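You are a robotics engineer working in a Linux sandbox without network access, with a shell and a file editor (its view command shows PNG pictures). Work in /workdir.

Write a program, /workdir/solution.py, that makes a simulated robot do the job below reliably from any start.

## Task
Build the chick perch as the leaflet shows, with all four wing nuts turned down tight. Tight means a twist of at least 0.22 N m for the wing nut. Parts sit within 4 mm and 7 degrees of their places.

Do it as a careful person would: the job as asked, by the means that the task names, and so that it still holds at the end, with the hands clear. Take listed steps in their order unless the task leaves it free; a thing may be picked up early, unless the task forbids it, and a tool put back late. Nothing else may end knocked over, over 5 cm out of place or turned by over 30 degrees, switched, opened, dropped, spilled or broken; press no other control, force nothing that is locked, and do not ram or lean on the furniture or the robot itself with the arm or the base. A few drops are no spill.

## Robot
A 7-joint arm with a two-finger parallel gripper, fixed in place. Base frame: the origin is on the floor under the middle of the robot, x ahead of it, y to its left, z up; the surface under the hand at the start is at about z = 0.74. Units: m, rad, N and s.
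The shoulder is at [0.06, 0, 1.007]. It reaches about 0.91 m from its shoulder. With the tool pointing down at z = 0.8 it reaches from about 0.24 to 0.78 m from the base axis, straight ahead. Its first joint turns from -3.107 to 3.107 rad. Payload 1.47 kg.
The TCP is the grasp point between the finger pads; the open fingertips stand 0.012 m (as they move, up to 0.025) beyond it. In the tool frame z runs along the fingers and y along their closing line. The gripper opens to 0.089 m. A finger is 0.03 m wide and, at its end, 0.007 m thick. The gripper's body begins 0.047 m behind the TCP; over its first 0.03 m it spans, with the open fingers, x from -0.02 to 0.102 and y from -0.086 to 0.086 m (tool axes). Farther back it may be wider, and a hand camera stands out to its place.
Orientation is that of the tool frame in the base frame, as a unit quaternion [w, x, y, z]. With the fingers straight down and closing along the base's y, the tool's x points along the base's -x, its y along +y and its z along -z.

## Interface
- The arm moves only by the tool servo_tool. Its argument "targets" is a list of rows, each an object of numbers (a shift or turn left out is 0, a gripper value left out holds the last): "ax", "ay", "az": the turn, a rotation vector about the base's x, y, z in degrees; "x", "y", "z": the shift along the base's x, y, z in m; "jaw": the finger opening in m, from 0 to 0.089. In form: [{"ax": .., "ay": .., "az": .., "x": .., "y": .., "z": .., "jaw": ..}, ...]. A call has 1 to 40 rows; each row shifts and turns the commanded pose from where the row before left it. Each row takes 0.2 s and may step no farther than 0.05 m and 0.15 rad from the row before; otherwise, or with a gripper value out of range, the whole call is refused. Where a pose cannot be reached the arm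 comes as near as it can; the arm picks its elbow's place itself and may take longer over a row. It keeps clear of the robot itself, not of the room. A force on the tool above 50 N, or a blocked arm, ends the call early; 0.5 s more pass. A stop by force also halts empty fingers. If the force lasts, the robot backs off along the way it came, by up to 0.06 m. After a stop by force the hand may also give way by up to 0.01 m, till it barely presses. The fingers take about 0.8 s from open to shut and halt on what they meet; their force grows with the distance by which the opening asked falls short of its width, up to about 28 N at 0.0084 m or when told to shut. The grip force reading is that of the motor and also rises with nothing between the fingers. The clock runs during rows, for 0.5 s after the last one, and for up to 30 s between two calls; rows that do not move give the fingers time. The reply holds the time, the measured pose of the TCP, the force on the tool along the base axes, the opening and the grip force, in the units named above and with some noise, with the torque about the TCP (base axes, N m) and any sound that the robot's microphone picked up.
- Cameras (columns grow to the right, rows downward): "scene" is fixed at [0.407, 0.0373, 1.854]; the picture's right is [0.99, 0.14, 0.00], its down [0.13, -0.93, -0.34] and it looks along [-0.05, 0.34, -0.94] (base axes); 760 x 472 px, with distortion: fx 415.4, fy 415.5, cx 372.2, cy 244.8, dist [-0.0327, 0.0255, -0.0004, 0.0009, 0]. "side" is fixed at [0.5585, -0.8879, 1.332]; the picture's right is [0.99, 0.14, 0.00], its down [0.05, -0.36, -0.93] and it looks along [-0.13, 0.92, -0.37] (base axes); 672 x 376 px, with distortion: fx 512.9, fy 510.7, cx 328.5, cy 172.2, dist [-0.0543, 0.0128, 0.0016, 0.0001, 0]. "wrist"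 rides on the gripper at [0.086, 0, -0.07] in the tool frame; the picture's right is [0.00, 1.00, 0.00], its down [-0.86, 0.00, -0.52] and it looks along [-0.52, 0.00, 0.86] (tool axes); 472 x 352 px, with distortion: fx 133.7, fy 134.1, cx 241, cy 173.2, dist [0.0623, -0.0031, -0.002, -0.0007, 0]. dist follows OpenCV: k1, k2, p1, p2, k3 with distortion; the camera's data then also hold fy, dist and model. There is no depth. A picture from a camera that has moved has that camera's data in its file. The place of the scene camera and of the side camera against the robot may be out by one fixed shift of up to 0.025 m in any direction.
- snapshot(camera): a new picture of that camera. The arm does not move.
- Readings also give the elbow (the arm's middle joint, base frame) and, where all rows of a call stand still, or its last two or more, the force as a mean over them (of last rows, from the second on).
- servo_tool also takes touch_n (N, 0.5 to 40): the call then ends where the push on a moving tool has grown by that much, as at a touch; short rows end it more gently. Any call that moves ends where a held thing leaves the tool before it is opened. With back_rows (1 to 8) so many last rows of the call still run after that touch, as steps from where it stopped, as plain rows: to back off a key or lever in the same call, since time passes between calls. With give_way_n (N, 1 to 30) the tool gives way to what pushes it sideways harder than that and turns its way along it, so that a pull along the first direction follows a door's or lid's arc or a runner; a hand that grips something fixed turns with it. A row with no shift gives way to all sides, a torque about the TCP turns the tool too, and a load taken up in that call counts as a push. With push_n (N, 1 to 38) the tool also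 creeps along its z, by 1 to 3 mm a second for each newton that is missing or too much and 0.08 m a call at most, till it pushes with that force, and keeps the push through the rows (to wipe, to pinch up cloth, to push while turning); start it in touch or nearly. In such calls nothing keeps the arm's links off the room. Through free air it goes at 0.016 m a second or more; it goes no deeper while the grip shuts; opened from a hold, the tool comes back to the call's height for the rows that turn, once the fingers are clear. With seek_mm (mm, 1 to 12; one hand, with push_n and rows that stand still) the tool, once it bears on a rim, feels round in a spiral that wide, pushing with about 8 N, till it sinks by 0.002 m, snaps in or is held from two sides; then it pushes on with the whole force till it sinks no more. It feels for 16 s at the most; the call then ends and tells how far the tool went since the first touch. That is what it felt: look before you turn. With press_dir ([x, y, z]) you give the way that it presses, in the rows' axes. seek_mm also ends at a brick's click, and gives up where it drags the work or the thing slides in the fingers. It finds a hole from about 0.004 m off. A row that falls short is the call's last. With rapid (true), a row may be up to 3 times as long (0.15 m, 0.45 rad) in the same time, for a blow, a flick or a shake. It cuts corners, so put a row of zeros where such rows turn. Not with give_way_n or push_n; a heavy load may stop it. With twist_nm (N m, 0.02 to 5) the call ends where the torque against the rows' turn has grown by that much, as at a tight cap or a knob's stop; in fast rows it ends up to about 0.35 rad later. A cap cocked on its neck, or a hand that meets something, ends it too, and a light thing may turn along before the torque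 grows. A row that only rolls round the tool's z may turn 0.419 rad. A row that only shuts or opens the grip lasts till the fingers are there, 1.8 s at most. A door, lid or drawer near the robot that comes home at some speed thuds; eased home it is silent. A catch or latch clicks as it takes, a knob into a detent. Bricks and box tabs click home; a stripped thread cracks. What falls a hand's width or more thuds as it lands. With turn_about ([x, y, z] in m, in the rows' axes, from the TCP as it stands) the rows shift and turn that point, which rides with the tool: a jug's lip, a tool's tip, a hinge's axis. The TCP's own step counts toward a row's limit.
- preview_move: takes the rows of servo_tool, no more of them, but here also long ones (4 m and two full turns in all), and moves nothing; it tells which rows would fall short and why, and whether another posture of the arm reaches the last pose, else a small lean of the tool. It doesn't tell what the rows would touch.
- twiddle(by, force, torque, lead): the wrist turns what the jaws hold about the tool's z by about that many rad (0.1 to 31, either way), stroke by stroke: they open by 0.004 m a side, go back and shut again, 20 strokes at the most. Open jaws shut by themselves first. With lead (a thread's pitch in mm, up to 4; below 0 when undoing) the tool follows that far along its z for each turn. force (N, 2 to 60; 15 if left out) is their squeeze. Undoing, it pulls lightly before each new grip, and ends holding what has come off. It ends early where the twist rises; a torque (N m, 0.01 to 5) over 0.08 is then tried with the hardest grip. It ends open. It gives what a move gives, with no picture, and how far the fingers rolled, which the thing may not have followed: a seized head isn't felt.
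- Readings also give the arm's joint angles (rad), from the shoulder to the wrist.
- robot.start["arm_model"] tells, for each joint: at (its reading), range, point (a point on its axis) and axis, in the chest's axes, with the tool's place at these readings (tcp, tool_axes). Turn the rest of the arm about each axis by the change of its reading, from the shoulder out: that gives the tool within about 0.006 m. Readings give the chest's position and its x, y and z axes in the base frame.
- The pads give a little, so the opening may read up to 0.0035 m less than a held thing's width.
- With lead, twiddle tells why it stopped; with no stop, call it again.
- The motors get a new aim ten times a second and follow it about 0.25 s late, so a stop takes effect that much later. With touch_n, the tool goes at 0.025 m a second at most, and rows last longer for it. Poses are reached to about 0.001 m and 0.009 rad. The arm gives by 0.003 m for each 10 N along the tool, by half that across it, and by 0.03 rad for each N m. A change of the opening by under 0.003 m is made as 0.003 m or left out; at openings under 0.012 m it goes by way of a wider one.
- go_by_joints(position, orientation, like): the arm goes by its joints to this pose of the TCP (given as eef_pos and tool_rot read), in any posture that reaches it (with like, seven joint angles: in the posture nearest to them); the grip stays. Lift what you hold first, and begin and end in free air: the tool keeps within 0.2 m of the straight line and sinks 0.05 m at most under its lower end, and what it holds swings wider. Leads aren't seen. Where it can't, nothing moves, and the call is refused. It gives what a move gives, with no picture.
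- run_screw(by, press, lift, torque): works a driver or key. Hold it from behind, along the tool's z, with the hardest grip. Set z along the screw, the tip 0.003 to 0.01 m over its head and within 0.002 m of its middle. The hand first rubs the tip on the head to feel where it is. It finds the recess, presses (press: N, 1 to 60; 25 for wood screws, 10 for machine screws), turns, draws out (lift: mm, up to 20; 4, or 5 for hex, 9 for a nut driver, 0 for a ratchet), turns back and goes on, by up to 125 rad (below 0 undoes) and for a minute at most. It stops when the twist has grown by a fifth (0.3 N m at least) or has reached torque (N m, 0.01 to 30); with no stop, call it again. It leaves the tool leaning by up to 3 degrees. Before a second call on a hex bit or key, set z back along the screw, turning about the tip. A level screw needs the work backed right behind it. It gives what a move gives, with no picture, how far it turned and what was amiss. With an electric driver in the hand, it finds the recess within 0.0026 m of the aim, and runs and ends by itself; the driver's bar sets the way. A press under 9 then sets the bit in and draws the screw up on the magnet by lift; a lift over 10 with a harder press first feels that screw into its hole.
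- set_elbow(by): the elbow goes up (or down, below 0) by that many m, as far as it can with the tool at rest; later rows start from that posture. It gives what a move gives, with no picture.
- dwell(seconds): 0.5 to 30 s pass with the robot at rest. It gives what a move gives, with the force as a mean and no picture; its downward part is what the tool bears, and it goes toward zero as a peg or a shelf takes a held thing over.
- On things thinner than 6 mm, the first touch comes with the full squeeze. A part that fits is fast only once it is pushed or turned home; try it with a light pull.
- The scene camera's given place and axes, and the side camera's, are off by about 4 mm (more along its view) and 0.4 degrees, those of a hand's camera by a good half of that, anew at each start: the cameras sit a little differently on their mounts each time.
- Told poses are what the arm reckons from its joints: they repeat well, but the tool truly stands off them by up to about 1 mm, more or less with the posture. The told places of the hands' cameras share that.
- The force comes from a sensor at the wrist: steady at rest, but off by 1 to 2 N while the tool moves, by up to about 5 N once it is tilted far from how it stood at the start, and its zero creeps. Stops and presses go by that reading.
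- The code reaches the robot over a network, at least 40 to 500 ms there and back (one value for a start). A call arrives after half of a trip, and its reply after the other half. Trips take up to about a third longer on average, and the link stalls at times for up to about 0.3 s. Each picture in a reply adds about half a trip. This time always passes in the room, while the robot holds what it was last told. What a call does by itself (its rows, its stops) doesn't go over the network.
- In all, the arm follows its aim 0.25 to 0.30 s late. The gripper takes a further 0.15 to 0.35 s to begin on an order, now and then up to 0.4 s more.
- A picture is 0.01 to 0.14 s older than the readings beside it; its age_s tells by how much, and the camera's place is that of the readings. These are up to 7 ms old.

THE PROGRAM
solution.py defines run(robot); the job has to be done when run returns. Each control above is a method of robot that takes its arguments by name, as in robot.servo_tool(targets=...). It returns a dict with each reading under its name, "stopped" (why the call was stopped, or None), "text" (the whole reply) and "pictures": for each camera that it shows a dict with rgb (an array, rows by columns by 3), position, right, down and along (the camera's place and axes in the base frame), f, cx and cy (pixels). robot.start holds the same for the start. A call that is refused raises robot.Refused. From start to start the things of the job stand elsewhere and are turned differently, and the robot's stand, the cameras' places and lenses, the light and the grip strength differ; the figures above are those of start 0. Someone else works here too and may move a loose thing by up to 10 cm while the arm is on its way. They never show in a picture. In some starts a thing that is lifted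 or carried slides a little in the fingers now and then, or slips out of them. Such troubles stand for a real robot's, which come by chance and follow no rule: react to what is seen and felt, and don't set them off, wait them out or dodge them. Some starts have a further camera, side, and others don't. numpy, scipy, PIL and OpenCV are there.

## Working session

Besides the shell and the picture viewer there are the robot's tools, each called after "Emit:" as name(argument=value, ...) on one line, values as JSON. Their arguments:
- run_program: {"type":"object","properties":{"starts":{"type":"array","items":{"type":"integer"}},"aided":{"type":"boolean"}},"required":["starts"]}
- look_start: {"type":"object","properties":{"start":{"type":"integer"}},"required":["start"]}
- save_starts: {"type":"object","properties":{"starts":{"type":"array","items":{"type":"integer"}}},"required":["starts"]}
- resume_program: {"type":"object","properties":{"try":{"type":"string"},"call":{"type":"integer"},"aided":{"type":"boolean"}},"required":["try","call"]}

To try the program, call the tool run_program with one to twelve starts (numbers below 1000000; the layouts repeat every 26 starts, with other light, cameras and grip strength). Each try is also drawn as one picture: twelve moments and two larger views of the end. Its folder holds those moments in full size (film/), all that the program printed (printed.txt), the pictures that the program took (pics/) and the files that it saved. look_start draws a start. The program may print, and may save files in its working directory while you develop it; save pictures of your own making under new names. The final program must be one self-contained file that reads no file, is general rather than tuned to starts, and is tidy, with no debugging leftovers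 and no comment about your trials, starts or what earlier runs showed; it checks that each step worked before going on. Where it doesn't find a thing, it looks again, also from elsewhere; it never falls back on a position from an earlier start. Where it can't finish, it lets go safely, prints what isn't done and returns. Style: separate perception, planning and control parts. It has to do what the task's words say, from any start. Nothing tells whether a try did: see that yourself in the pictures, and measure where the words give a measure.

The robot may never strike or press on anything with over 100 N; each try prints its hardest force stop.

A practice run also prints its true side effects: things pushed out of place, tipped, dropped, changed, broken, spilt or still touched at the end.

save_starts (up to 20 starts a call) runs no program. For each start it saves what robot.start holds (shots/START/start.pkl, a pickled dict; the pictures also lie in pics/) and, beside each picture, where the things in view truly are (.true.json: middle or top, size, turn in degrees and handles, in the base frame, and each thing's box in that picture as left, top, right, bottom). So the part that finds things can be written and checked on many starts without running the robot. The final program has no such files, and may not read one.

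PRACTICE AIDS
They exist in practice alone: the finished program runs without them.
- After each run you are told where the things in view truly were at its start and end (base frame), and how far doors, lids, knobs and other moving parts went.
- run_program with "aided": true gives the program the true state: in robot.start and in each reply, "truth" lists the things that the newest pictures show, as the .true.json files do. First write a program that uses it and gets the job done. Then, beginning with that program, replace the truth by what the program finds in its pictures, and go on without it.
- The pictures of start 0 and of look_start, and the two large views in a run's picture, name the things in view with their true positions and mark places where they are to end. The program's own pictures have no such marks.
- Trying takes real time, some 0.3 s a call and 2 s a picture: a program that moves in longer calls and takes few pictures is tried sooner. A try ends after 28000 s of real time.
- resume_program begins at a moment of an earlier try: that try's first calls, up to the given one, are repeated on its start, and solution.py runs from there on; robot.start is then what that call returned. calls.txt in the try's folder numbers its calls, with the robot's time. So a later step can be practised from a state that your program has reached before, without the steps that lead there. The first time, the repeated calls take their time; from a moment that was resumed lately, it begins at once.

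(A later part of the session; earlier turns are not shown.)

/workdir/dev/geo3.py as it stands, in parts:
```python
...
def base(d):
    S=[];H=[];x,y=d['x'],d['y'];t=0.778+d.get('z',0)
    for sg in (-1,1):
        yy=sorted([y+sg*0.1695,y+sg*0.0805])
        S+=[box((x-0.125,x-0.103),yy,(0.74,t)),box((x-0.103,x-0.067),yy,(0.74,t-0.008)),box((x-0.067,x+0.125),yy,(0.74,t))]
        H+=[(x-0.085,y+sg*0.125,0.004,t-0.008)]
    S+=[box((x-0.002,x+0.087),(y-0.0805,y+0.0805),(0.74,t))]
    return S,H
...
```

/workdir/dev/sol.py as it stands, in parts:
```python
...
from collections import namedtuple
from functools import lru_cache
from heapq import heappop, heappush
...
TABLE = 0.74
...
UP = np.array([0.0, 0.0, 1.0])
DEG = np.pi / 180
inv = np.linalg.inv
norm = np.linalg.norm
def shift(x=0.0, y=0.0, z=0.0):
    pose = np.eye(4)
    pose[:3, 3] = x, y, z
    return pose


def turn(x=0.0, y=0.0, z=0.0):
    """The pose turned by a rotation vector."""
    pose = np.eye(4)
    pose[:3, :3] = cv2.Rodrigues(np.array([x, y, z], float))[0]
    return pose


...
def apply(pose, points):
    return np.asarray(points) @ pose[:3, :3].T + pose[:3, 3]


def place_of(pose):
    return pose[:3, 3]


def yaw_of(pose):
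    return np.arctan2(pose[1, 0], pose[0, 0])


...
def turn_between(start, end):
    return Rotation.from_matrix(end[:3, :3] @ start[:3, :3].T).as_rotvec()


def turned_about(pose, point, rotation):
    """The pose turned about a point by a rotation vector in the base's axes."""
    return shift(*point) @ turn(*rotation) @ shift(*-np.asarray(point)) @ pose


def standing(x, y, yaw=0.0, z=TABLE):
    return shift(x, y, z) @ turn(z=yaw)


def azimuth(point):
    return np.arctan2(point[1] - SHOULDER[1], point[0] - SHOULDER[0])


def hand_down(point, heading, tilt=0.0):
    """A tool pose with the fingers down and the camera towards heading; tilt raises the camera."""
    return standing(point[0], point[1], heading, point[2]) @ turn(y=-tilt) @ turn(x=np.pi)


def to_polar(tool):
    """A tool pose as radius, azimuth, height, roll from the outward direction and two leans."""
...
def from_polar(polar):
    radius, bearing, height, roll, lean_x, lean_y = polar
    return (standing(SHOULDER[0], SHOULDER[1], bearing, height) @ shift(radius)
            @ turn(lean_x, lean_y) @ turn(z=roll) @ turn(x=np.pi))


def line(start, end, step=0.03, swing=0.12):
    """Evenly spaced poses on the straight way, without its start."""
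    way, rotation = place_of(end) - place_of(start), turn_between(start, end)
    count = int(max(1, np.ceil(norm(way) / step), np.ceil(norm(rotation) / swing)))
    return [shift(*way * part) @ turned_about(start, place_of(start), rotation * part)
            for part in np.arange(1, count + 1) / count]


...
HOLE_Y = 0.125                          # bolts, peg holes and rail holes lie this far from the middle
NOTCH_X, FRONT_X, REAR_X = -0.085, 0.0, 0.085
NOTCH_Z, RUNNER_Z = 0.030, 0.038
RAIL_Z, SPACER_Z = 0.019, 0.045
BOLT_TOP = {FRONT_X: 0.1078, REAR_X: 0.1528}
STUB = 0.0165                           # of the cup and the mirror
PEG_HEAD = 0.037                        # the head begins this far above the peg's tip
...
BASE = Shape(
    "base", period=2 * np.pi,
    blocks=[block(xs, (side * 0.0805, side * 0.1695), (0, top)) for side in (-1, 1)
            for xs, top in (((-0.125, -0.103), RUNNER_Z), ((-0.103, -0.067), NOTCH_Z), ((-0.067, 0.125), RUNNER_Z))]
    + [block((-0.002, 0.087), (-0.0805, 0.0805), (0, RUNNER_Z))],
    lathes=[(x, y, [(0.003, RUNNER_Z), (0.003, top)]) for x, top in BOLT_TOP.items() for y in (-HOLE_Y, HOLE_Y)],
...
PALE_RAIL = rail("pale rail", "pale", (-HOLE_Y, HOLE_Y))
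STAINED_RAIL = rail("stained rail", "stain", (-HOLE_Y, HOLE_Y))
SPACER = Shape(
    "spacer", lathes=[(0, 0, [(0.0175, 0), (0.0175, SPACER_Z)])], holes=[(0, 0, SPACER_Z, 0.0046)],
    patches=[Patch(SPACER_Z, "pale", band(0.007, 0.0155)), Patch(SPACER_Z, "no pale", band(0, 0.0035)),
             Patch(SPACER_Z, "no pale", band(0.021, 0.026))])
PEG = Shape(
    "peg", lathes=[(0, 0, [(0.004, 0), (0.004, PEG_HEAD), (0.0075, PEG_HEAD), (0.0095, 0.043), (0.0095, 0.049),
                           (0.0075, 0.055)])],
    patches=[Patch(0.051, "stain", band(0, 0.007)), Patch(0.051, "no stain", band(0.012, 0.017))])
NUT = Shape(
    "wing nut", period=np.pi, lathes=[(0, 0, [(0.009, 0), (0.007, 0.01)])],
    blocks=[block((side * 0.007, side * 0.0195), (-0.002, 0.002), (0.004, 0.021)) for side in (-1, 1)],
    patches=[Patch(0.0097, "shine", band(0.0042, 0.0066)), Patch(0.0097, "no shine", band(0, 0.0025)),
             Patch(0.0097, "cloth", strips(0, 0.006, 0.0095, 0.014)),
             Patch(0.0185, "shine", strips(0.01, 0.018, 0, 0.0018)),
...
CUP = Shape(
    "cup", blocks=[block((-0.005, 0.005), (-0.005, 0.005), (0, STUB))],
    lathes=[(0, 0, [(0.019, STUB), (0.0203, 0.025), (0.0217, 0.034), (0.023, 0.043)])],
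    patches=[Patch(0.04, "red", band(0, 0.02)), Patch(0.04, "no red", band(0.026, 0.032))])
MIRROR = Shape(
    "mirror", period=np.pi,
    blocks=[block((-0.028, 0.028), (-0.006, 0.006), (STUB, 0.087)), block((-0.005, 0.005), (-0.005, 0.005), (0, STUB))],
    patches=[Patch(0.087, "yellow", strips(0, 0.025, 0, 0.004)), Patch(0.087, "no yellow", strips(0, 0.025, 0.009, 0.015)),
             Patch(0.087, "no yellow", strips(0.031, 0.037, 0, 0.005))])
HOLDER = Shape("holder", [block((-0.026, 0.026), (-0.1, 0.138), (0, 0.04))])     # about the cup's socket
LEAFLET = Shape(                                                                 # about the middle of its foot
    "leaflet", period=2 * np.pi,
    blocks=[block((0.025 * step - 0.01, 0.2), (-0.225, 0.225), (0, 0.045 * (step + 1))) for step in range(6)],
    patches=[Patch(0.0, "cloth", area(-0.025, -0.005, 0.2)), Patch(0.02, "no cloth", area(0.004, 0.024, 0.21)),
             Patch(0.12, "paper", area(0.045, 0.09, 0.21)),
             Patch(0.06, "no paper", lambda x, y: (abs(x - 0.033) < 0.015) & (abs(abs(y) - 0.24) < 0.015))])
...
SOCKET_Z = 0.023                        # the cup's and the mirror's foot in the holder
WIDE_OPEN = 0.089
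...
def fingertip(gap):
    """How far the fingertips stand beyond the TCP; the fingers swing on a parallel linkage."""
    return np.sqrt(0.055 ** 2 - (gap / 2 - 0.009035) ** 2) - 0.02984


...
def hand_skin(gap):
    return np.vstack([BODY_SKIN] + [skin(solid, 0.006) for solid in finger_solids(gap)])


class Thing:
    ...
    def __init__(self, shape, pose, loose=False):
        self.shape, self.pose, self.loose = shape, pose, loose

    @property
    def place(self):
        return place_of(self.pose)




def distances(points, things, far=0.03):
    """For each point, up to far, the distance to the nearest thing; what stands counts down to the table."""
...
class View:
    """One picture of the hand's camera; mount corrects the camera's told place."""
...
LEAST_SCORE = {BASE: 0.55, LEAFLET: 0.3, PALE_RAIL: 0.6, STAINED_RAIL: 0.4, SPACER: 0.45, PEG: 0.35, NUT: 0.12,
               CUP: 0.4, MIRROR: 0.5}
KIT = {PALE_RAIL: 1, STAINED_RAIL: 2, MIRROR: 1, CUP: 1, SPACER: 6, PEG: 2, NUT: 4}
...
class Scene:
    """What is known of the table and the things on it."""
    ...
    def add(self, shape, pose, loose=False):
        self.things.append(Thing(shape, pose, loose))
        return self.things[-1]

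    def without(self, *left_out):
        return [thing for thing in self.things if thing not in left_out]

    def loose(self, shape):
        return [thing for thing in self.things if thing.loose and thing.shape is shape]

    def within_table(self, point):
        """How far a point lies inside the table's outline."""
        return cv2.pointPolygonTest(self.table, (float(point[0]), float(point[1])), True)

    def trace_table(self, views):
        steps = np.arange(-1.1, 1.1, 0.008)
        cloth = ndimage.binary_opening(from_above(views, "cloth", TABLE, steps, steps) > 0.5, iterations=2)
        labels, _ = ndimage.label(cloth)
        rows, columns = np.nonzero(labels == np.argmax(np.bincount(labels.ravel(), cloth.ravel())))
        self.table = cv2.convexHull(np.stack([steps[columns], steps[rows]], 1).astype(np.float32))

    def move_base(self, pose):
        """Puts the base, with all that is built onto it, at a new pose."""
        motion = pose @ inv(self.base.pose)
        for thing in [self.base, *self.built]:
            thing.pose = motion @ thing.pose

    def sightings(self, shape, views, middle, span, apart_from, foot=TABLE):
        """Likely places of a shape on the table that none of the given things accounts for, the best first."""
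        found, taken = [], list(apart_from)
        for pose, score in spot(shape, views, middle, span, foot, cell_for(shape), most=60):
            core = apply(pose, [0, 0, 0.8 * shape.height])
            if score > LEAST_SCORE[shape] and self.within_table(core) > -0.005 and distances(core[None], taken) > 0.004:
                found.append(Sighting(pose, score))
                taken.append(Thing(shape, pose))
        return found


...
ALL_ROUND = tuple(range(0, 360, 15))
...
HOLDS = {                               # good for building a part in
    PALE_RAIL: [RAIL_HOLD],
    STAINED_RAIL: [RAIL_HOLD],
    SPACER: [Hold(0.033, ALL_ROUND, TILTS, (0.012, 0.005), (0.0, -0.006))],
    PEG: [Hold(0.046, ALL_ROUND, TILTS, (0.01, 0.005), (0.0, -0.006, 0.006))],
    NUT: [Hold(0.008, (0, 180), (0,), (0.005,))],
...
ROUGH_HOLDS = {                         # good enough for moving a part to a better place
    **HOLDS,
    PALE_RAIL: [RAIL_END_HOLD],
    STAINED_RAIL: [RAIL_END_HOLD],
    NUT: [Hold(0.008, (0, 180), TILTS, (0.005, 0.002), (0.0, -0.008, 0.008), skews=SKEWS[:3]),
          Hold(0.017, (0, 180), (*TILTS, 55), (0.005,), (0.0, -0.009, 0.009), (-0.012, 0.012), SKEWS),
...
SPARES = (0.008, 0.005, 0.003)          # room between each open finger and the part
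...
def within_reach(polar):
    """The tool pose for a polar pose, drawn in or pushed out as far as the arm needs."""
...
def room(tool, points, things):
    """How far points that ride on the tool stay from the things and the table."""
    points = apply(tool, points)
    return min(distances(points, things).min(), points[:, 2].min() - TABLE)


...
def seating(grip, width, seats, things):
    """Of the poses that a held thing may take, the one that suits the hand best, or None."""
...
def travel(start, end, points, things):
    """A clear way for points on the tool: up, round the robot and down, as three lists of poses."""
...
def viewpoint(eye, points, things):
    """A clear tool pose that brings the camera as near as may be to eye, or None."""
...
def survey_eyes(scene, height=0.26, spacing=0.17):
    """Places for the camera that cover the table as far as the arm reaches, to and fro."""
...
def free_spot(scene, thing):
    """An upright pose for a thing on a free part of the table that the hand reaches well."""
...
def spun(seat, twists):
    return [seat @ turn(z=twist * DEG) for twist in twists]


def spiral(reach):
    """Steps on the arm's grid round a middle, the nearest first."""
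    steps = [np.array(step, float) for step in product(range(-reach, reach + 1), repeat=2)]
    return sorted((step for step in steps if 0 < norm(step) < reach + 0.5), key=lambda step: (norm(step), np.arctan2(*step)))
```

```bash
cd /workdir/dev; cat > src/f_control.py <<'E'


# ======================================================================================
# Control
# ======================================================================================

GRID = 0.00104                          # the arm comes to rest in steps of this length
TICK = 0.5 * DEG                        # and of this angle
STROKE = 0.4                            # the roll of one fast row


class Setback(Exception):
    """A step did not work out this time."""


class Arm:
    """The arm, its gripper and its camera."""

    def __init__(self, robot):
        self.robot = robot
        self.mount = np.eye(4)
        self.note(robot.start)

    def note(self, reply):
        w, x, y, z = reply["tool_rot"]
        self.tool = shift(*reply["eef_pos"])
        self.tool[:3, :3] = Rotation.from_quat([x, y, z, w]).as_matrix()
        self.gap = reply["finger_gap"]
        self.force = np.array(reply.get("mean force", reply["contact_force"]))
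        self.torque = np.array(reply["wrist_torque"])
        self.stopped = bool(reply["stopped"])

    @property
    def height(self):
        return self.tool[2, 3]

    def send(self, steps, jaw=None, **options):
        """Runs rows of three shifts and a rotation vector; False if something stopped them."""
        rows = [dict(zip(("x", "y", "z", "ax", "ay", "az"), map(float, step * np.repeat([1, 1 / DEG], 3))),
                     **({} if jaw is None else {"jaw": float(min(jaw, WIDE_OPEN))})) for step in steps]
        for first in range(0, len(rows), 40):
            self.note(self.robot.servo_tool(targets=rows[first:first + 40], **options))
            if self.stopped:
                return False
        return True

    def follow(self, poses, jaw=None, **options):
        path = [self.tool]
        for pose in poses:
            path += line(path[-1], pose)
        return self.send([step_between(*pair) for pair in zip(path, path[1:])], jaw, **options)

    def settle(self, goal, point=(0, 0, 0)):
        """Takes the goal's orientation, and brings a point of the tool frame to its goal, as nearly as the arm can."""
        for _ in range(3):
            rotation = np.round(turn_between(self.tool, goal) / TICK) * TICK
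            turned = turned_about(self.tool, place_of(self.tool), rotation)
            step = np.r_[np.round((apply(goal, point) - apply(turned, point)) / GRID) * GRID, rotation]
            if not step.any():
                break
            rows = int(np.ceil(max(norm(step[:3]) / 0.015, norm(rotation) / 0.06)))
            self.send([step / rows] * rows)

    def feel(self, way, touch, pace=0.002):
        """Moves straight along way until the push has grown by touch; False if it did."""
        rows = int(np.ceil(norm(way) / pace))
        return self.send([np.r_[way, 0, 0, 0] / rows] * rows, touch_n=touch) if rows else True

    def lower_to(self, height, touch, pace=0.002):
        return self.feel(min(height - self.height, 0) * UP, touch, pace)

    def rise(self, by):
        rows = int(np.ceil(by / 0.01))
        self.send([np.r_[by / rows * UP, 0, 0, 0]] * rows)

    def roll(self, angle, pace=STROKE, **options):
        """Rolls a downward tool, anticlockwise from above; False if something stopped it."""
        rows = int(np.ceil(abs(angle) / pace))
        return self.send([np.r_[0, 0, 0, -self.tool[:3, 2] * angle / rows]] * rows, **options)

    def set_jaw(self, opening):
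        self.send([np.zeros(6)], opening)

    def rest(self):
        """Stands still for a steady reading of the force and the torque."""
        self.send([np.zeros(6)] * 3)

    def unwind(self):
        """Goes to a high pose in the posture that has the elbow up and the wrist unrolled."""
        self.follow([shift(z=max(0.0, 1.09 - self.height)) @ self.tool], WIDE_OPEN)
        bearing = azimuth(place_of(self.tool))
        goal = from_polar([0.4, bearing, 1.09, 0, 0, 0])
        x, y, z, w = Rotation.from_matrix(goal[:3, :3]).as_quat()
        self.note(self.robot.go_by_joints(position=place_of(goal).tolist(), orientation=[w, x, y, z],
                                          like=[bearing, -0.2, 0, 1.9, 0, 1.4, 0]))

    def look(self):
        self.send([np.zeros(6)])
        return View(self.robot.snapshot(camera="wrist")["pictures"]["wrist"], self.tool, self.gap, self.mount)
E
python3 - <<'E'
p='/workdir/dev/src/a_geometry.py'; s=open(p).read()
s=s.replace('''def turned_about(''','''def step_between(start, end):
    return np.r_[place_of(end) - place_of(start), turn_between(start, end)]


def turned_about(''')
s=s.replace("def line(start, end, step=0.03, swing=0.12)","def line(start, end, step=0.045, swing=0.14)")
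open(p,'w').write(s)
E
cat > src/g_job.py <<'E'


# ======================================================================================
# The job
# ======================================================================================

ATTEMPTS = 6
FLAT = (0.004, 0.004, 0.0005, 0.0, 0.0, 0.15)           # how far a part that stands on the table may be out
IN_HAND = (0.001, 0.0004, 0.003, 0.008, 0.05, 0.008)    # how far a held part may be out, in the tool's axes
TIGHT_TWIST = 0.4


class Worker:
    """Finds, fetches and carries parts; what it holds rides on the tool at self.grip."""

    def __init__(self, robot):
        self.arm, self.scene = Arm(robot), Scene()
        self.held, self.grip, self.width = None, None, None

    # ---------------------------------------------------------------- moving

    def outline(self):
        """Points on the hand and on what it holds, in the tool frame."""
        hand = hand_skin(round(self.arm.gap, 3))
        return np.vstack([hand, apply(self.grip, self.held.shape.skin)]) if self.held else hand

    def obstacles(self):
        return self.scene.without(self.held)

    def go(self, goal, jaw=None):
        """Takes the tool to a pose by a clear way."""
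        arm = self.arm
        for _ in range(3):
            for poses in travel(arm.tool, goal, self.outline(), self.obstacles()):
                if max(norm(pose - arm.tool) for pose in poses) > 0.002:
                    arm.follow(poses)
                    self.check_hold()
            if norm(place_of(arm.tool) - place_of(goal)) < 0.004 and norm(turn_between(arm.tool, goal)) < 0.03:
                if jaw is not None and abs(arm.gap - jaw) > 0.0005:
                    arm.set_jaw(jaw)
                return
        raise Setback("the arm does not get to its goal")

    def check_hold(self):
        if self.held:
            self.held.pose = self.arm.tool @ self.grip
            if self.arm.gap < max(0.001, self.width / 4):
                self.lose()

    def lose(self):
        thing, self.held = self.held, None
        thing.pose = standing(*thing.place[:2])
        thing.lost = True
        raise Setback(f"the {thing.shape.name} slipped out of the fingers")

    # ---------------------------------------------------------------- looking

    def look_from(self, eye):
        """A view from as near to eye as the camera gets."""
        tool = viewpoint(eye, self.outline(), self.obstacles())
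        if tool is not None:
            self.go(tool)
        return self.arm.look()

    def look_round(self):
        """Views of the whole table from high above."""
        bearings = np.arange(-40, 111, 30) * DEG
        views = []
        for bearing in bearings[::1 if azimuth(place_of(self.arm.tool)) < bearings.mean() else -1]:
            self.go(from_polar([0.42, bearing, 1.09, 0, 0, -30 * DEG]))
            views.append(self.arm.look())
        return views

    def survey(self):
        """Finds the table, the base and all the parts, and learns the camera's true mount from the base."""
        scene = self.scene
        self.arm.unwind()
        views = self.look_round()
        scene.trace_table(views)
        for shape in (BASE, LEAFLET):
            found = scene.sightings(shape, views, scene.table.mean((0, 1)), 0.7, [])
            if found:
                scene.add(shape, found[0].pose)
        scene.base = next((thing for thing in scene.things if thing.shape is BASE), None)
        if scene.base is None:
            raise Setback("the base is not to be seen")
        scene.move_base(fit(BASE, scene.base.pose, views, [], (0.01, 0.01, 0, 0, 0, 0.05), (5, 4, 3, 2)).pose)
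        close = []
        for roll, tilt in ((-140, 0), (-70, 0), (0, 25), (70, 0), (140, 0)):
            self.go(hand_down(scene.base.place + 0.2 * UP, azimuth(scene.base.place) + roll * DEG, tilt * DEG))
            close.append(self.arm.look())
        close += [self.look_from(eye) for eye in survey_eyes(scene)]
        scene.move_base(fit(BASE, scene.base.pose, close, [], (0.01, 0.01, 0.001, 0, 0, 0.05),
                            (5, 4, 3, 2, 1.5, 1.5), calibrate=True).pose)
        self.arm.mount = inv(close[0].told) @ close[0].camera
        for view in views:
            view.camera = view.told @ self.arm.mount
        scene.take_stock(views + close)

    def look_again(self, thing):
        """Checks from close by where a loose thing stands, and hunts for it if it is gone."""
        scene = self.scene
        for height, span in ((0.13, 0.02), (0.3, 0.2)):
            if not thing.lost or span > 0.1:
                view = self.look_from(thing.place + (thing.shape.height + height + thing.shape.radius / 2) * UP)
                found = scene.sightings(thing.shape, [view], thing.place, span, scene.without(thing), thing.place[2])
                if found:
                    thing.pose, thing.lost = scene.refined(thing, found[0].pose, [view]), False
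                    return view if span < 0.1 else self.look_again(thing)
        raise Setback(f"the {thing.shape.name} is not to be seen")

    def sight_base(self, views, about):
        """Brings the base's pose up to date, most exactly round a point."""
        scene = self.scene
        pose, score = fit(BASE, scene.base.pose, views, scene.without(scene.base),
                          (0.002, 0.002, 0.0006, 0, 0, 0.012), pivot=shift(*about))
        scene.move_base(pose)

    def sight_held(self, view):
        """Brings the held thing's pose in the hand up to date."""
        thing = self.held
        pose, score = fit(thing.shape, view.tool @ self.grip, [view], [], IN_HAND, (5, 3, 2, 1.5), pivot=view.tool)
        self.grip = inv(view.tool) @ pose
        thing.pose = pose

    # ---------------------------------------------------------------- taking and letting go

    def take(self, thing, holds, seats):
        """Picks a thing up so that it can be put onto one of the seats; False if there is no such grasp."""
        arm, scene = self.arm, self.scene
        views = [self.look_again(thing)]
        grasp = transfer(thing, holds, seats, scene.without(thing), thing.shunned)
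        if grasp is None:
            return False
        above = thing.place[2] + thing.shape.height + 0.008 - apply(grasp.tool, hand_skin(grasp.opening))[:, 2].min()
        self.go(within_reach(to_polar(shift(z=above) @ grasp.tool)), grasp.opening)
        views.append(arm.look())
        before = thing.pose
        thing.pose = scene.refined(thing, before, views)
        goal = thing.pose @ inv(before) @ grasp.tool
        arm.settle(shift(z=arm.height - goal[2, 3]) @ goal)
        if not arm.lower_to(goal[2, 3], 4) and not arm.lower_to(goal[2, 3], 4) and arm.height > goal[2, 3] + 0.002:
            thing.shunned.append(grasp.tool)
            arm.rise(above)
            raise Setback(f"the hand met something on its way to the {thing.shape.name}")
        arm.settle(goal)
        arm.set_jaw(0)
        if not -0.005 < arm.gap - grasp.width < 0.003 or arm.gap < 0.001:
            thing.shunned.append(grasp.tool)
            arm.set_jaw(grasp.opening)
            arm.rise(above)
            raise Setback(f"the fingers did not close well on the {thing.shape.name}")
        slip = inv(arm.tool) @ place_of_4(goal)
        self.held, self.width, self.grip = thing, grasp.width, shift(slip[0], 0, slip[2]) @ grasp.grip
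        if not arm.feel(0.025 * UP, 8, 0.004):
            self.check_hold()
        self.check_hold()
        return True

    def let_go(self):
        """Opens the fingers a little and lifts them off the thing."""
        arm, thing = self.arm, self.held
        thing.pose, self.held = arm.tool @ self.grip, None
        arm.set_jaw(arm.gap + 2 * SPARES[1] + 0.001)
        top = apply(thing.pose, thing.shape.skin)[:, 2].max()
        arm.feel(max(0.005, top + 0.012 - apply(arm.tool, self.outline())[:, 2].min()) * UP, 5, 0.004)

    def set_down(self):
        """Stands the held thing on a free part of the table."""
        thing = self.held
        spot = free_spot(self.scene, thing)
        seat = seating(self.grip, self.width, spun(spot, twists_of(thing.shape)), self.obstacles())
        tool = (spot if seat is None else seat) @ inv(self.grip)
        self.go(shift(z=0.02) @ tool)
        self.arm.lower_to(tool[2, 3] - 0.008, 3)
        self.let_go()
        thing.pose = standing(*thing.place[:2], yaw_of(thing.pose))

    def fetch(self, shape, seats):
        """Picks up the handiest loose part of a kind; one that is hard to get at is first moved."""
        scene = self.scene
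        if not scene.loose(shape):
            raise Setback(f"no {shape.name} is to be seen")

        def effort(thing):
            grasp = transfer(thing, HOLDS[shape], seats, scene.without(thing), thing.shunned)
            return 20 * thing.lost + (10 if grasp is None else grasp.cost)

        thing = min(scene.loose(shape), key=effort)
        if not self.take(thing, HOLDS[shape], seats):
            if not self.take(thing, ROUGH_HOLDS[shape], spun(free_spot(scene, thing), twists_of(shape))):
                thing.shunned.clear()
                raise Setback(f"the {shape.name} cannot be got at")
            self.set_down()
            thing.shunned.clear()
            if not self.take(thing, HOLDS[shape], seats):
                raise Setback(f"the {shape.name} cannot be taken squarely")


def place_of_4(pose):
    return pose[:, 3]


def twists_of(shape):
    return (0, 180) if shape.radius > 0.1 else ALL_ROUND


class Builder(Worker):
    """Carries out the leaflet's steps."""

    def present(self, shape, owner, seat, twists, mouth):
        """Fetches a part and holds it just over the mouth that lies so high above its seat on the owner.

        Gives the part's pose at the seat.
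        """
        arm, scene = self.arm, self.scene
        self.fetch(shape, spun(owner.pose @ seat, twists))
        chosen = seating(self.grip, self.width, spun(owner.pose @ seat, twists), self.obstacles())
        if chosen is None:
            raise Setback(f"the {shape.name} cannot be brought to its place")
        seat = inv(owner.pose) @ chosen
        views = []
        for rise, back in ((0.035, 0.05), (0.007, 0.0)):
            tool = shift(z=mouth + rise) @ owner.pose @ seat @ inv(self.grip)
            if back:
                self.go(self.clear_above(shift(*-back * tool[:2, 0]) @ tool))
            else:
                self.go(tool)
                arm.settle(tool)
            views.append(arm.look())
            self.check_hold()
            self.sight_held(views[-1])
            self.sight_base(views, apply(owner.pose, place_of(seat)))
            if owner is not scene.base:
                owner.pose = fit(owner.shape, owner.pose, views, scene.without(owner), (0.002, 0.001, 0.0003, 0, 0, 0.005),
                                 (3, 2, 1.5), pivot=owner.pose @ shift(*place_of(seat))).pose
        return owner.pose @ seat

    def clear_above(self, tool):
        """The pose, raised as far as it takes to be clear."""
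        for rise in np.arange(0, 0.2, 0.01):
            raised = within_reach(to_polar(shift(z=rise) @ tool))
            if room(raised, self.outline(), self.obstacles()) > 0.01:
                break
        return raised

    def aim(self, pose, point):
        """Without a change of height, sets the held thing over a pose, most exactly at a point of it."""
        tool = pose @ inv(self.grip)
        self.arm.settle(shift(z=self.arm.height - tool[2, 3]) @ tool, apply(self.grip, point))

    def work_in(self, seat, touch, near=0.004):
        """Lowers the held thing to its seat, and feels round for the way on wherever it is held up."""
        arm = self.arm
        floor = (seat @ inv(self.grip))[2, 3]
        aim, least, steps = seat, np.inf, None
        while True:
            self.aim(aim, (0, 0, 0))
            if not arm.lower_to(floor - 0.003, touch) and arm.height > floor + near:
                arm.lower_to(floor - 0.003, touch, 0.001)
            self.check_hold()
            left = arm.height - floor
            if left < near:
                return
            if left < least - 0.004:
                middle, least, steps = aim, left, iter(spiral(3))
            arm.rise(0.003)
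            step = next(steps, None)
            if step is None:
                raise Setback(f"the {self.held.shape.name} does not go in")
            aim = shift(*step * GRID) @ middle

    def confirm(self, thing, seat):
        """Looks whether a thing that was let go sits at its seat, and if so counts it as built in."""
        view = self.arm.look()
        pose, score = fit(thing.shape, seat, [view], self.scene.without(thing), (0.0015, 0.0015, 0.003, 0, 0, 0.01))
        thing.pose, thing.loose = shift(z=seat[2, 3] - pose[2, 3]) @ pose, False
        self.scene.built.append(thing)

    def lay_pale_rail(self):
        seat = self.present(PALE_RAIL, self.scene.base, standing(NOTCH_X, 0, 90 * DEG, NOTCH_Z), (0, 180),
                            RUNNER_Z - NOTCH_Z)
        thing = self.held
        self.work_in(seat, 3)
        self.let_go()
        self.confirm(thing, seat)

    def set_peg(self, side):
        arm = self.arm
        rail = self.scene.built_in(PALE_RAIL, NOTCH_X)
        hole = side * HOLE_Y * np.sign(rail.pose[:3, 0] @ self.scene.base.pose[:3, 1])
        early = 0.007
        seat = self.present(PEG, rail, shift(hole, 0, RAIL_Z - PEG_HEAD + early), ALL_ROUND, PEG_HEAD - early)
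        thing = self.held
        self.work_in(shift(z=0.002) @ seat, 5, 0.005)
        self.let_go()
        seat = shift(z=-early) @ seat
        top = apply(seat, [0, 0, PEG.height])
        press = hand_down(top + fingertip(0.0) * UP, yaw_of(arm.tool))
        arm.set_jaw(0)
        arm.settle(shift(z=0.022) @ press)
        arm.lower_to(press[2, 3] - 0.006, 14)
        arm.rest()
        proud = arm.height - press[2, 3]
        arm.rise(0.02)
        self.confirm(thing, seat)
        if proud > 0.003:
            raise Setback("the peg stands proud")

    def set_spacer(self, x, side, level):
        foot = RUNNER_Z + level * SPACER_Z
        early = max(0.0, BOLT_TOP[x] - foot - 0.088)
        seat = self.present(SPACER, self.scene.base, shift(x, side * HOLE_Y, foot + early), ALL_ROUND,
                            BOLT_TOP[x] - foot - early)
        thing = self.held
        self.work_in(seat, 3, 0.006)
        self.let_go()
        self.confirm(thing, shift(z=-early) @ seat)

    def hang_rail(self, x, level):
        arm = self.arm
        foot = RUNNER_Z + level * SPACER_Z
        mouth = BOLT_TOP[x] - foot
        seat = self.present(STAINED_RAIL, self.scene.base, standing(x, 0, 90 * DEG, foot), (0, 180), mouth + 0.002)
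        thing = self.held
        first = np.array([HOLE_Y * np.sign(self.grip[0, 0]), 0, 0])     # the hole on the camera's side goes on first
        pitch = turn(y=1.5 * DEG * np.sign(first[0]))
        aim, point, steps = seat @ pitch, first, iter(spiral(3))
        middle, level_height = aim, (seat @ inv(self.grip))[2, 3]
        arm.rest()
        unloaded = arm.torque
        while True:
            self.aim(aim, point)
            arm.lower_to(level_height + 0.01, 3)
            self.check_hold()
            if arm.height < level_height + 0.013:
                break
            arm.rest()
            tipping = (arm.torque - unloaded) @ np.cross(seat[:3, :3] @ first, UP) / HOLE_Y
            if tipping < -0.08 and point is first:
                middle, point, steps = aim, -first, iter(spiral(3))
            arm.rise(0.003)
            step = next(steps, None)
            if step is None:
                raise Setback("the rail does not go over the bolts")
            along, across = (seat[:2, :2].T @ step) * GRID
            if point is first:
                aim = shift(*step * GRID) @ middle
            else:
                aim = middle @ shift(along) @ shift(*first) @ turn(z=-across / (2 * first[0])) @ shift(*-first)
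        self.work_in(aim @ inv(pitch), 5)
        self.let_go()
        self.confirm(thing, seat)

    def start_nut(self, seat):
        """Turns the held nut onto its bolt until a light pull no longer lifts it."""
        arm = self.arm
        floor = (seat @ inv(self.grip))[2, 3]
        for step in [np.zeros(2), *spiral(1)]:
            self.aim(shift(*step * 1.5 * GRID) @ seat, (0, 0, 0))
            arm.rest()
            unloaded = arm.force[2]
            arm.lower_to(floor - 0.006, 3)
            arm.roll(-230 * DEG, push_n=4)
            arm.feel(0.003 * UP, 6, 0.001)
            arm.rest()
            self.check_hold()
            if arm.force[2] < unloaded - 1.2:
                return
            if not arm.feel(0.004 * UP, 2.5, 0.001):
                arm.rest()
                if arm.force[2] < unloaded - 1.2:
                    return
            arm.roll(230 * DEG)
        raise Setback("the wing nut does not take the thread")

    def screw_nut(self, x, side, level):
        arm, scene = self.arm, self.scene
        rail_top = RUNNER_Z + level * SPACER_Z + RAIL_Z
        bolt = shift(x, side * HOLE_Y, BOLT_TOP[x])
        self.fetch(NUT, spun(scene.base.pose @ bolt, ALL_ROUND))
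        heading = azimuth(apply(scene.base.pose, place_of(bolt))) + 115 * DEG
        twist = heading - yaw_of(scene.base.pose @ inv(self.grip))
        seat = self.present(NUT, scene.base, bolt, (twist / DEG,), 0.0)
        thing = self.held
        self.start_nut(seat)
        thing.pose, thing.loose, self.held = arm.tool @ self.grip, False, None
        scene.built.append(thing)
        lag, centre = 0.0, np.r_[place_of(seat)[:2], scene.base.place[2] + rail_top + 0.003 + fingertip(0.016)]
        for _ in range(16):
            arm.set_jaw(0.048)
            arm.roll(np.pi + lag)
            arm.settle(hand_down(centre, yaw_of(arm.tool)))
            arm.set_jaw(0.021)
            lag = 33 * DEG
            if not arm.roll(-np.pi - lag, twist_nm=0.15):
                break
        else:
            raise Setback("the wing nut does not come to its seat")
        arm.rest()
        for _ in range(10):
            if arm.torque[2] > TIGHT_TWIST:
                break
            arm.roll(-6 * DEG, 2 * DEG)
        arm.set_jaw(0.05)
        thing.pose = standing(*centre[:2], yaw_of(arm.tool), scene.base.place[2] + rail_top)
        arm.feel(0.03 * UP, 5, 0.004)

    def plug(self, shape, x, twists):
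        scene = self.scene
        rail = scene.built_in(STAINED_RAIL, x)
        seat = inv(rail.pose) @ standing(*rail.place[:2], yaw_of(scene.base.pose), rail.place[2] + RAIL_Z - STUB)
        seat = self.present(shape, rail, seat, twists, STUB)
        thing = self.held
        self.work_in(seat, 4)
        self.let_go()
        self.confirm(thing, seat)

    def steps(self):
        """The leaflet's steps in their order, as what each does and how."""
        sides = ((-1, "right"), (1, "left"))
        rows = ((FRONT_X, 1, "front"), (REAR_X, 2, "rear"))
        yield "find the kit", self.survey
        yield "lay the pale rail in the notches", self.lay_pale_rail
        for side, hand in sides:
            yield f"set the {hand} peg", partial(self.set_peg, side)
        for (x, level, name), (side, hand) in product(
                ((REAR_X, 0, "first rear"), (FRONT_X, 0, "front"), (REAR_X, 1, "second rear")), sides):
            yield f"put the {name} {hand} spacer on its bolt", partial(self.set_spacer, x, side, level)
        for x, level, name in rows:
            yield f"put the {name} stained rail on its bolts", partial(self.hang_rail, x, level)
        for (x, level, name), (side, hand) in product(rows, sides):
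            yield f"turn the {name} {hand} wing nut down tight", partial(self.screw_nut, x, side, level)
        yield "put the cup in the front rail", partial(self.plug, CUP, FRONT_X, (0, 90, 180, 270))
        yield "put the mirror in the rear rail", partial(self.plug, MIRROR, REAR_X, (-90,))

    def attempt(self, step):
        """Tries a step several times; gives what last went wrong, or None once it has worked."""
        for _ in range(ATTEMPTS):
            try:
                return step()
            except Setback as setback:
                trouble = setback
                self.recover()
        return trouble

    def recover(self):
        if self.held:
            self.arm.feel(0.04 * UP, 6)
            self.set_down()

    def withdraw(self):
        polar = to_polar(self.arm.tool)
        self.go(within_reach([0.35, polar[1], 1.09, 0, 0, 0]))


def run(robot):
    builder = Builder(robot)
    steps = list(builder.steps())
    for index, (name, step) in enumerate(steps):
        trouble = builder.attempt(step)
        if trouble:
            print(f"Stopped: {trouble}. Not done: " + "; ".join(name for name, _ in steps[index:]) + ".")
            break
    else:
        print("The chick perch is built.")
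    builder.withdraw()
E
python3 - <<'E'
p='/workdir/dev/src/g_job.py'; s=open(p).read()
s=s.replace("        self.fetch(shape, spun(owner.pose @ seat, twists))\n","        if not self.held:\n            self.fetch(shape, spun(owner.pose @ seat, twists))\n")
open(p,'w').write(s)
p='/workdir/dev/src/a_geometry.py'; s=open(p).read()
s=s.replace("import lru_cache","import lru_cache, partial")
open(p,'w').write(s)
p='/workdir/dev/src/b_models.py'; s=open(p).read()
s=s.replace("""        self.shape, self.pose, self.loose = shape, pose, loose
""","""        self.shape, self.pose, self.loose = shape, pose, loose
        self.lost = False               # its pose is only a guess
        self.shunned = []               # tool poses at which taking it has failed
""")
open(p,'w').write(s)
p='/workdir/dev/src/d_scene.py'; s=open(p).read()
s+='''
    def refined(self, thing, pose, views):
        """A loose thing's pose, fitted to the views from a first guess."""
        spread = (0.004, 0.004, 0.0005, 0, 0, min(0.15, 0.004 / thing.shape.radius) * (thing.shape.period > 0))
        return fit(thing.shape, pose, views, self.without(thing), spread).pose

    def take_stock(self, views):
        """Finds the parts of the kit."""
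        for shape, count in KIT.items():
            middle, span, foot = self.table.mean((0, 1)), 0.7, TABLE
            if shape in (CUP, MIRROR):
                foot += SOCKET_Z
            if shape is CUP and self.loose(MIRROR):
                middle, span = self.loose(MIRROR)[0].place, 0.1
            for pose, _ in self.sightings(shape, views, middle, span, self.things, foot)[:count]:
                thing = self.add(shape, pose, loose=True)
                thing.pose = self.refined(thing, pose, views)
            if shape is CUP and self.loose(CUP) and self.loose(MIRROR):
                self.add_holder(self.loose(CUP)[0], self.loose(MIRROR)[0], views)

    def add_holder(self, cup, mirror, views):
        """The holder lies under the cup and the mirror, and keeps both square to itself."""
        way = cup.place - mirror.place
        guess = standing(*cup.place[:2], np.arctan2(-way[0], way[1]))
        holder = self.add(HOLDER, fit(HOLDER, guess, views, self.things, (0.001, 0.001, 0, 0, 0, 0.03)).pose)
        for thing in (cup, mirror):
            thing.pose = standing(*thing.place[:2], yaw_of(holder.pose), thing.place[2])

    def built_in(self, shape, x):
        """The thing of a kind that is built in nearest to a row of the base."""
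        return min((thing for thing in self.built if thing.shape is shape),
                   key=lambda thing: abs(apply(inv(self.base.pose), thing.place)[0] - x))
'''
s=s.replace('''            if score > LEAST_SCORE[shape] and self.within_table(core) > -0.005 and distances(core[None], taken) > 0.004:''','''            if score > LEAST_SCORE[shape] and self.within_table(core) > -0.005 and distances(core[None], taken)[0] > 0.002:''')
s=s.replace('''        return fit(thing.shape, pose, views, self.without(thing), spread).pose
''','''        if thing.shape in (CUP, MIRROR):        # these keep the way they face in the holder
            pose = standing(*place_of(pose)[:2], yaw_of(thing.pose), pose[2, 3])
        return fit(thing.shape, pose, views, self.without(thing), spread).pose
''')
open(p,'w').write(s)
E
cat > harness.py <<'E'


# ---- test harness (not part of the program) ----
import pickle as _pk, time as _time, traceback as _tb
np.set_printoptions(precision=1, suppress=True, linewidth=200)
_log = open('log.txt', 'w'); _vf = open('views.pkl', 'wb'); _S = dict(n=0, calls=0, truth=[], b=None, clock=0)
_NAMES = {'spacer': 'round spacer', 'peg': 'wooden peg', 'cup': 'treat cup', 'mirror': 'small mirror'}
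def L(*a): print(*a, file=_log, flush=True)
def _true(shape, pose):
    c = apply(pose, [0, 0, shape.height / 2]); n = _NAMES.get(shape.name, shape.name)
    ts = [t for t in _S['truth'] if t['name'] == n]
    if not ts: return ''
    t = min(ts, key=lambda t: norm(np.array(t['centre']) - c)); e = (c - t['centre']) * 1e3
    if norm(e) > 60: return 'notruth'
    dy = (yaw_of(pose) / DEG - t['yaw'] + 90) % 180 - 90 if shape.period else 0
    return f"err{e} yaw{dy:.1f} tilt{t['tilt']}"
class _Proxy:
    def __init__(s, r): s.r = r; s.start = r.start; s.Refused = r.Refused
    def __getattr__(s, name):
        def call(**kw):
            r = getattr(s.r, name)(**kw); _S['calls'] += 1
            if 'truth' in r and name == 'snapshot': _S['truth'] = r['truth']
            if 'eef_pos' in r:
                _S['clock'] = r['clock']
                rows = kw.get('targets', []); tot = np.array([sum(x.get(k, 0) for x in rows) for k in ('x', 'y', 'z', 'az')]) * [1e3, 1e3, 1e3, 1]
                L('      #%d' % _S['calls'], name[:5], len(rows), tot, rows[0].get('jaw', '') if rows else '', {k: v for k, v in kw.items() if k != 'targets'} or '',
                  '->', np.array(r['eef_pos']) * 1e3, 'F', r.get('mean force', r['contact_force']), 'T', r['wrist_torque'], 'g', r['finger_gap'], 'q7', round(r['joint angles'][6] / DEG),
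                  str(r['stopped'] or '')[:60], ' | '.join(l[:90] for l in r['text'].split('\n') if 'sound' in l or 'heard' in l or 'short' in l))
            if name == 'snapshot':
                p = dict(r['pictures']['wrist']); p['rgb'] = cv2.imencode('.png', p['rgb'])[1]; b = _S['b']
                _pk.dump(dict(pic=p, tool=b.arm.tool, gap=b.arm.gap, mount=b.arm.mount, truth=r.get('truth'), call=_S['calls'],
                              things=[(t.shape.name, t.pose, t.loose) for t in b.scene.things], held=b.held and (b.held.shape.name, b.grip)), _vf); _vf.flush()
                L('    view', _S['n'], '#%d' % _S['calls']); _S['n'] += 1
            return r
        return call
_fit = fit
def fit(shape, pose, views, things, spread, *a, **k):
    r = _fit(shape, pose, views, things, spread, *a, **k); piv = k.get('pivot'); piv = pose if piv is None else piv
    d = inv(piv) @ r.pose @ inv(pose) @ piv
    L('    fit', shape.name, len(views), 'score %.2f' % r.score, 'moved', place_of(d) * 1e3, turn_between(np.eye(4), d) / DEG, _true(shape, r.pose))
    return r
_sightings = Scene.sightings
def _s2(self, shape, *a, **k):
    r = _sightings(self, shape, *a, **k); L('    spot', shape.name, [round(float(x.score), 2) for x in r[:8]]); return r
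Scene.sightings = _s2
def _wrap(cls, name):
    f = getattr(cls, name)
    def g(self, *a, **k):
        L('  >', name, *[getattr(x, 'name', None) or getattr(getattr(x, 'shape', None), 'name', '') for x in a], 't=%.0f' % _S['clock'])
        try: return f(self, *a, **k)
        except Setback as e:
            if not getattr(e, 'told', 0): e.told = 1; L('!! SETBACK', e); print('#%d' % _S['calls'], name, e)
            raise
    setattr(cls, name, g)
for _n in ('take', 'let_go', 'set_down', 'look_again', 'present', 'work_in', 'confirm', 'start_nut', 'survey', 'lay_pale_rail', 'set_peg', 'set_spacer', 'hang_rail', 'screw_nut', 'plug'):
    if hasattr(Builder, _n): _wrap(Builder, _n)
_transfer = transfer
def transfer(*a, **k):
    g = _transfer(*a, **k)
    if g is not None: L('    grasp cost %.1f open %.0f lean %.0f' % (g.cost, g.opening * 1e3, np.arccos(min(1, -g.tool[2, 2])) / DEG))
    return g
_binit = Builder.__init__
def _b2(self, robot): _binit(self, robot); _S['b'] = self
Builder.__init__ = _b2
_run = run
def run(robot):
    t0 = _time.process_time()
    try: _run(_Proxy(robot))
    except Exception: L(_tb.format_exc()); print(_tb.format_exc()[-700:])
    print('cpu %.0f s, views %d, calls %d' % (_time.process_time() - t0, _S['n'], _S['calls']))
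E
cat > build.sh <<'E'
#!/bin/bash
cd /workdir/dev; cat src/[a-z]_*.py > sol.py
if [ "$1" = test ]; then cat sol.py harness.py > ../solution.py; fi
if [ "$1" = final ]; then cp sol.py ../solution.py; fi
python3 -m pyflakes sol.py 2>/dev/null
E
./build.sh test; python3 -c "import sol"
```

```text
(no output)
```

Emit:
run_program(starts=[6], aided=true)

```text
start 6: the program ran to its end; ended at 866 s after 639 calls; force stops 0; side effects: none; picture: runs/020_start6/film.png
truly, at the start (base frame, m): pale rail middle [0.483, 0.321, 0.749], turned -1.0 degrees; stained rail middle [0.514, 0.416, 0.749], turned -11.0 degrees; stained rail middle [0.519, 0.553, 0.749], turned -162.0 degrees; round spacer middle [0.422, -0.404, 0.762], turned 169.0 degrees; round spacer middle [0.291, 0.105, 0.762], turned 85.0 degrees; round spacer middle [0.32, -0.287, 0.762], turned 117.0 degrees; round spacer middle [0.343, -0.356, 0.762], turned 168.0 degrees; round spacer middle [0.714, 0.077, 0.762], turned -170.0 degrees; round spacer middle [0.353, -0.133, 0.762], turned -33.0 degrees; wooden peg middle [0.62, -0.086, 0.767], turned -138.0 degrees; wooden peg middle [0.546, -0.423, 0.767], turned -111.0 degrees; treat cup middle [0.565, -0.25, 0.784], turned -90.0 degrees; small mirror middle [0.565, -0.325, 0.806], turned 0.0 degrees; wing nut middle [0.367, -0.198, 0.75], turned -112.0 degrees; wing nut middle [0.436, -0.267, 0.75], turned 25.0 degrees; wing nut middle [0.291, -0.039, 0.75], turned 131.0 degrees
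truly, at the end (base frame, m): pale rail middle [0.38, 0.1, 0.779], turned 90.0 degrees; stained rail middle [0.514, 0.416, 0.749], turned -11.0 degrees; stained rail middle [0.519, 0.553, 0.749], turned -162.0 degrees; round spacer middle [0.55, 0.225, 0.8], turned -114.0 degrees; round spacer middle [0.551, -0.025, 0.845], turned 91.0 degrees; round spacer middle [0.55, -0.025, 0.8], turned 169.0 degrees; round spacer middle [0.465, 0.226, 0.8], turned -116.0 degrees; round spacer middle [0.55, 0.226, 0.845], turned 145.0 degrees; round spacer middle [0.465, -0.025, 0.8], turned -34.0 degrees; wooden peg middle [0.38, 0.225, 0.779], turned -92.0 degrees; wooden peg middle [0.38, -0.025, 0.779], turned -64.0 degrees; treat cup middle [0.565, -0.25, 0.784], turned -90.0 degrees; small mirror middle [0.565, -0.325, 0.806], turned 0.0 degrees; wing nut middle [0.367, -0.198, 0.75], turned -112.0 degrees; wing nut middle [0.436, -0.267, 0.75], turned 25.0 degrees; wing nut middle [0.291, -0.039, 0.75], turned 131.0 degrees
#457 take the hand met something on its way to the spacer
#581 take the arm does not get to its goal
#592 take the arm does not get to its goal
#603 take the arm does not get to its goal
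#614 take the arm does not get to its goal
#625 take the arm does not get to its goal
#636 take the arm does not get to its goal
Stopped: the arm does not get to its goal. Not done: put the front stained rail on its bolts; put the rear stained rail on its bolts; turn the front right wing nut down tight; turn the front left wing nut down tight; turn the rear right wing nut down tight; turn the rear left wing nut down tight; put the cup in the front rail; put the mirror in the rear rail.
cpu 26 s, views 93, calls 639
```

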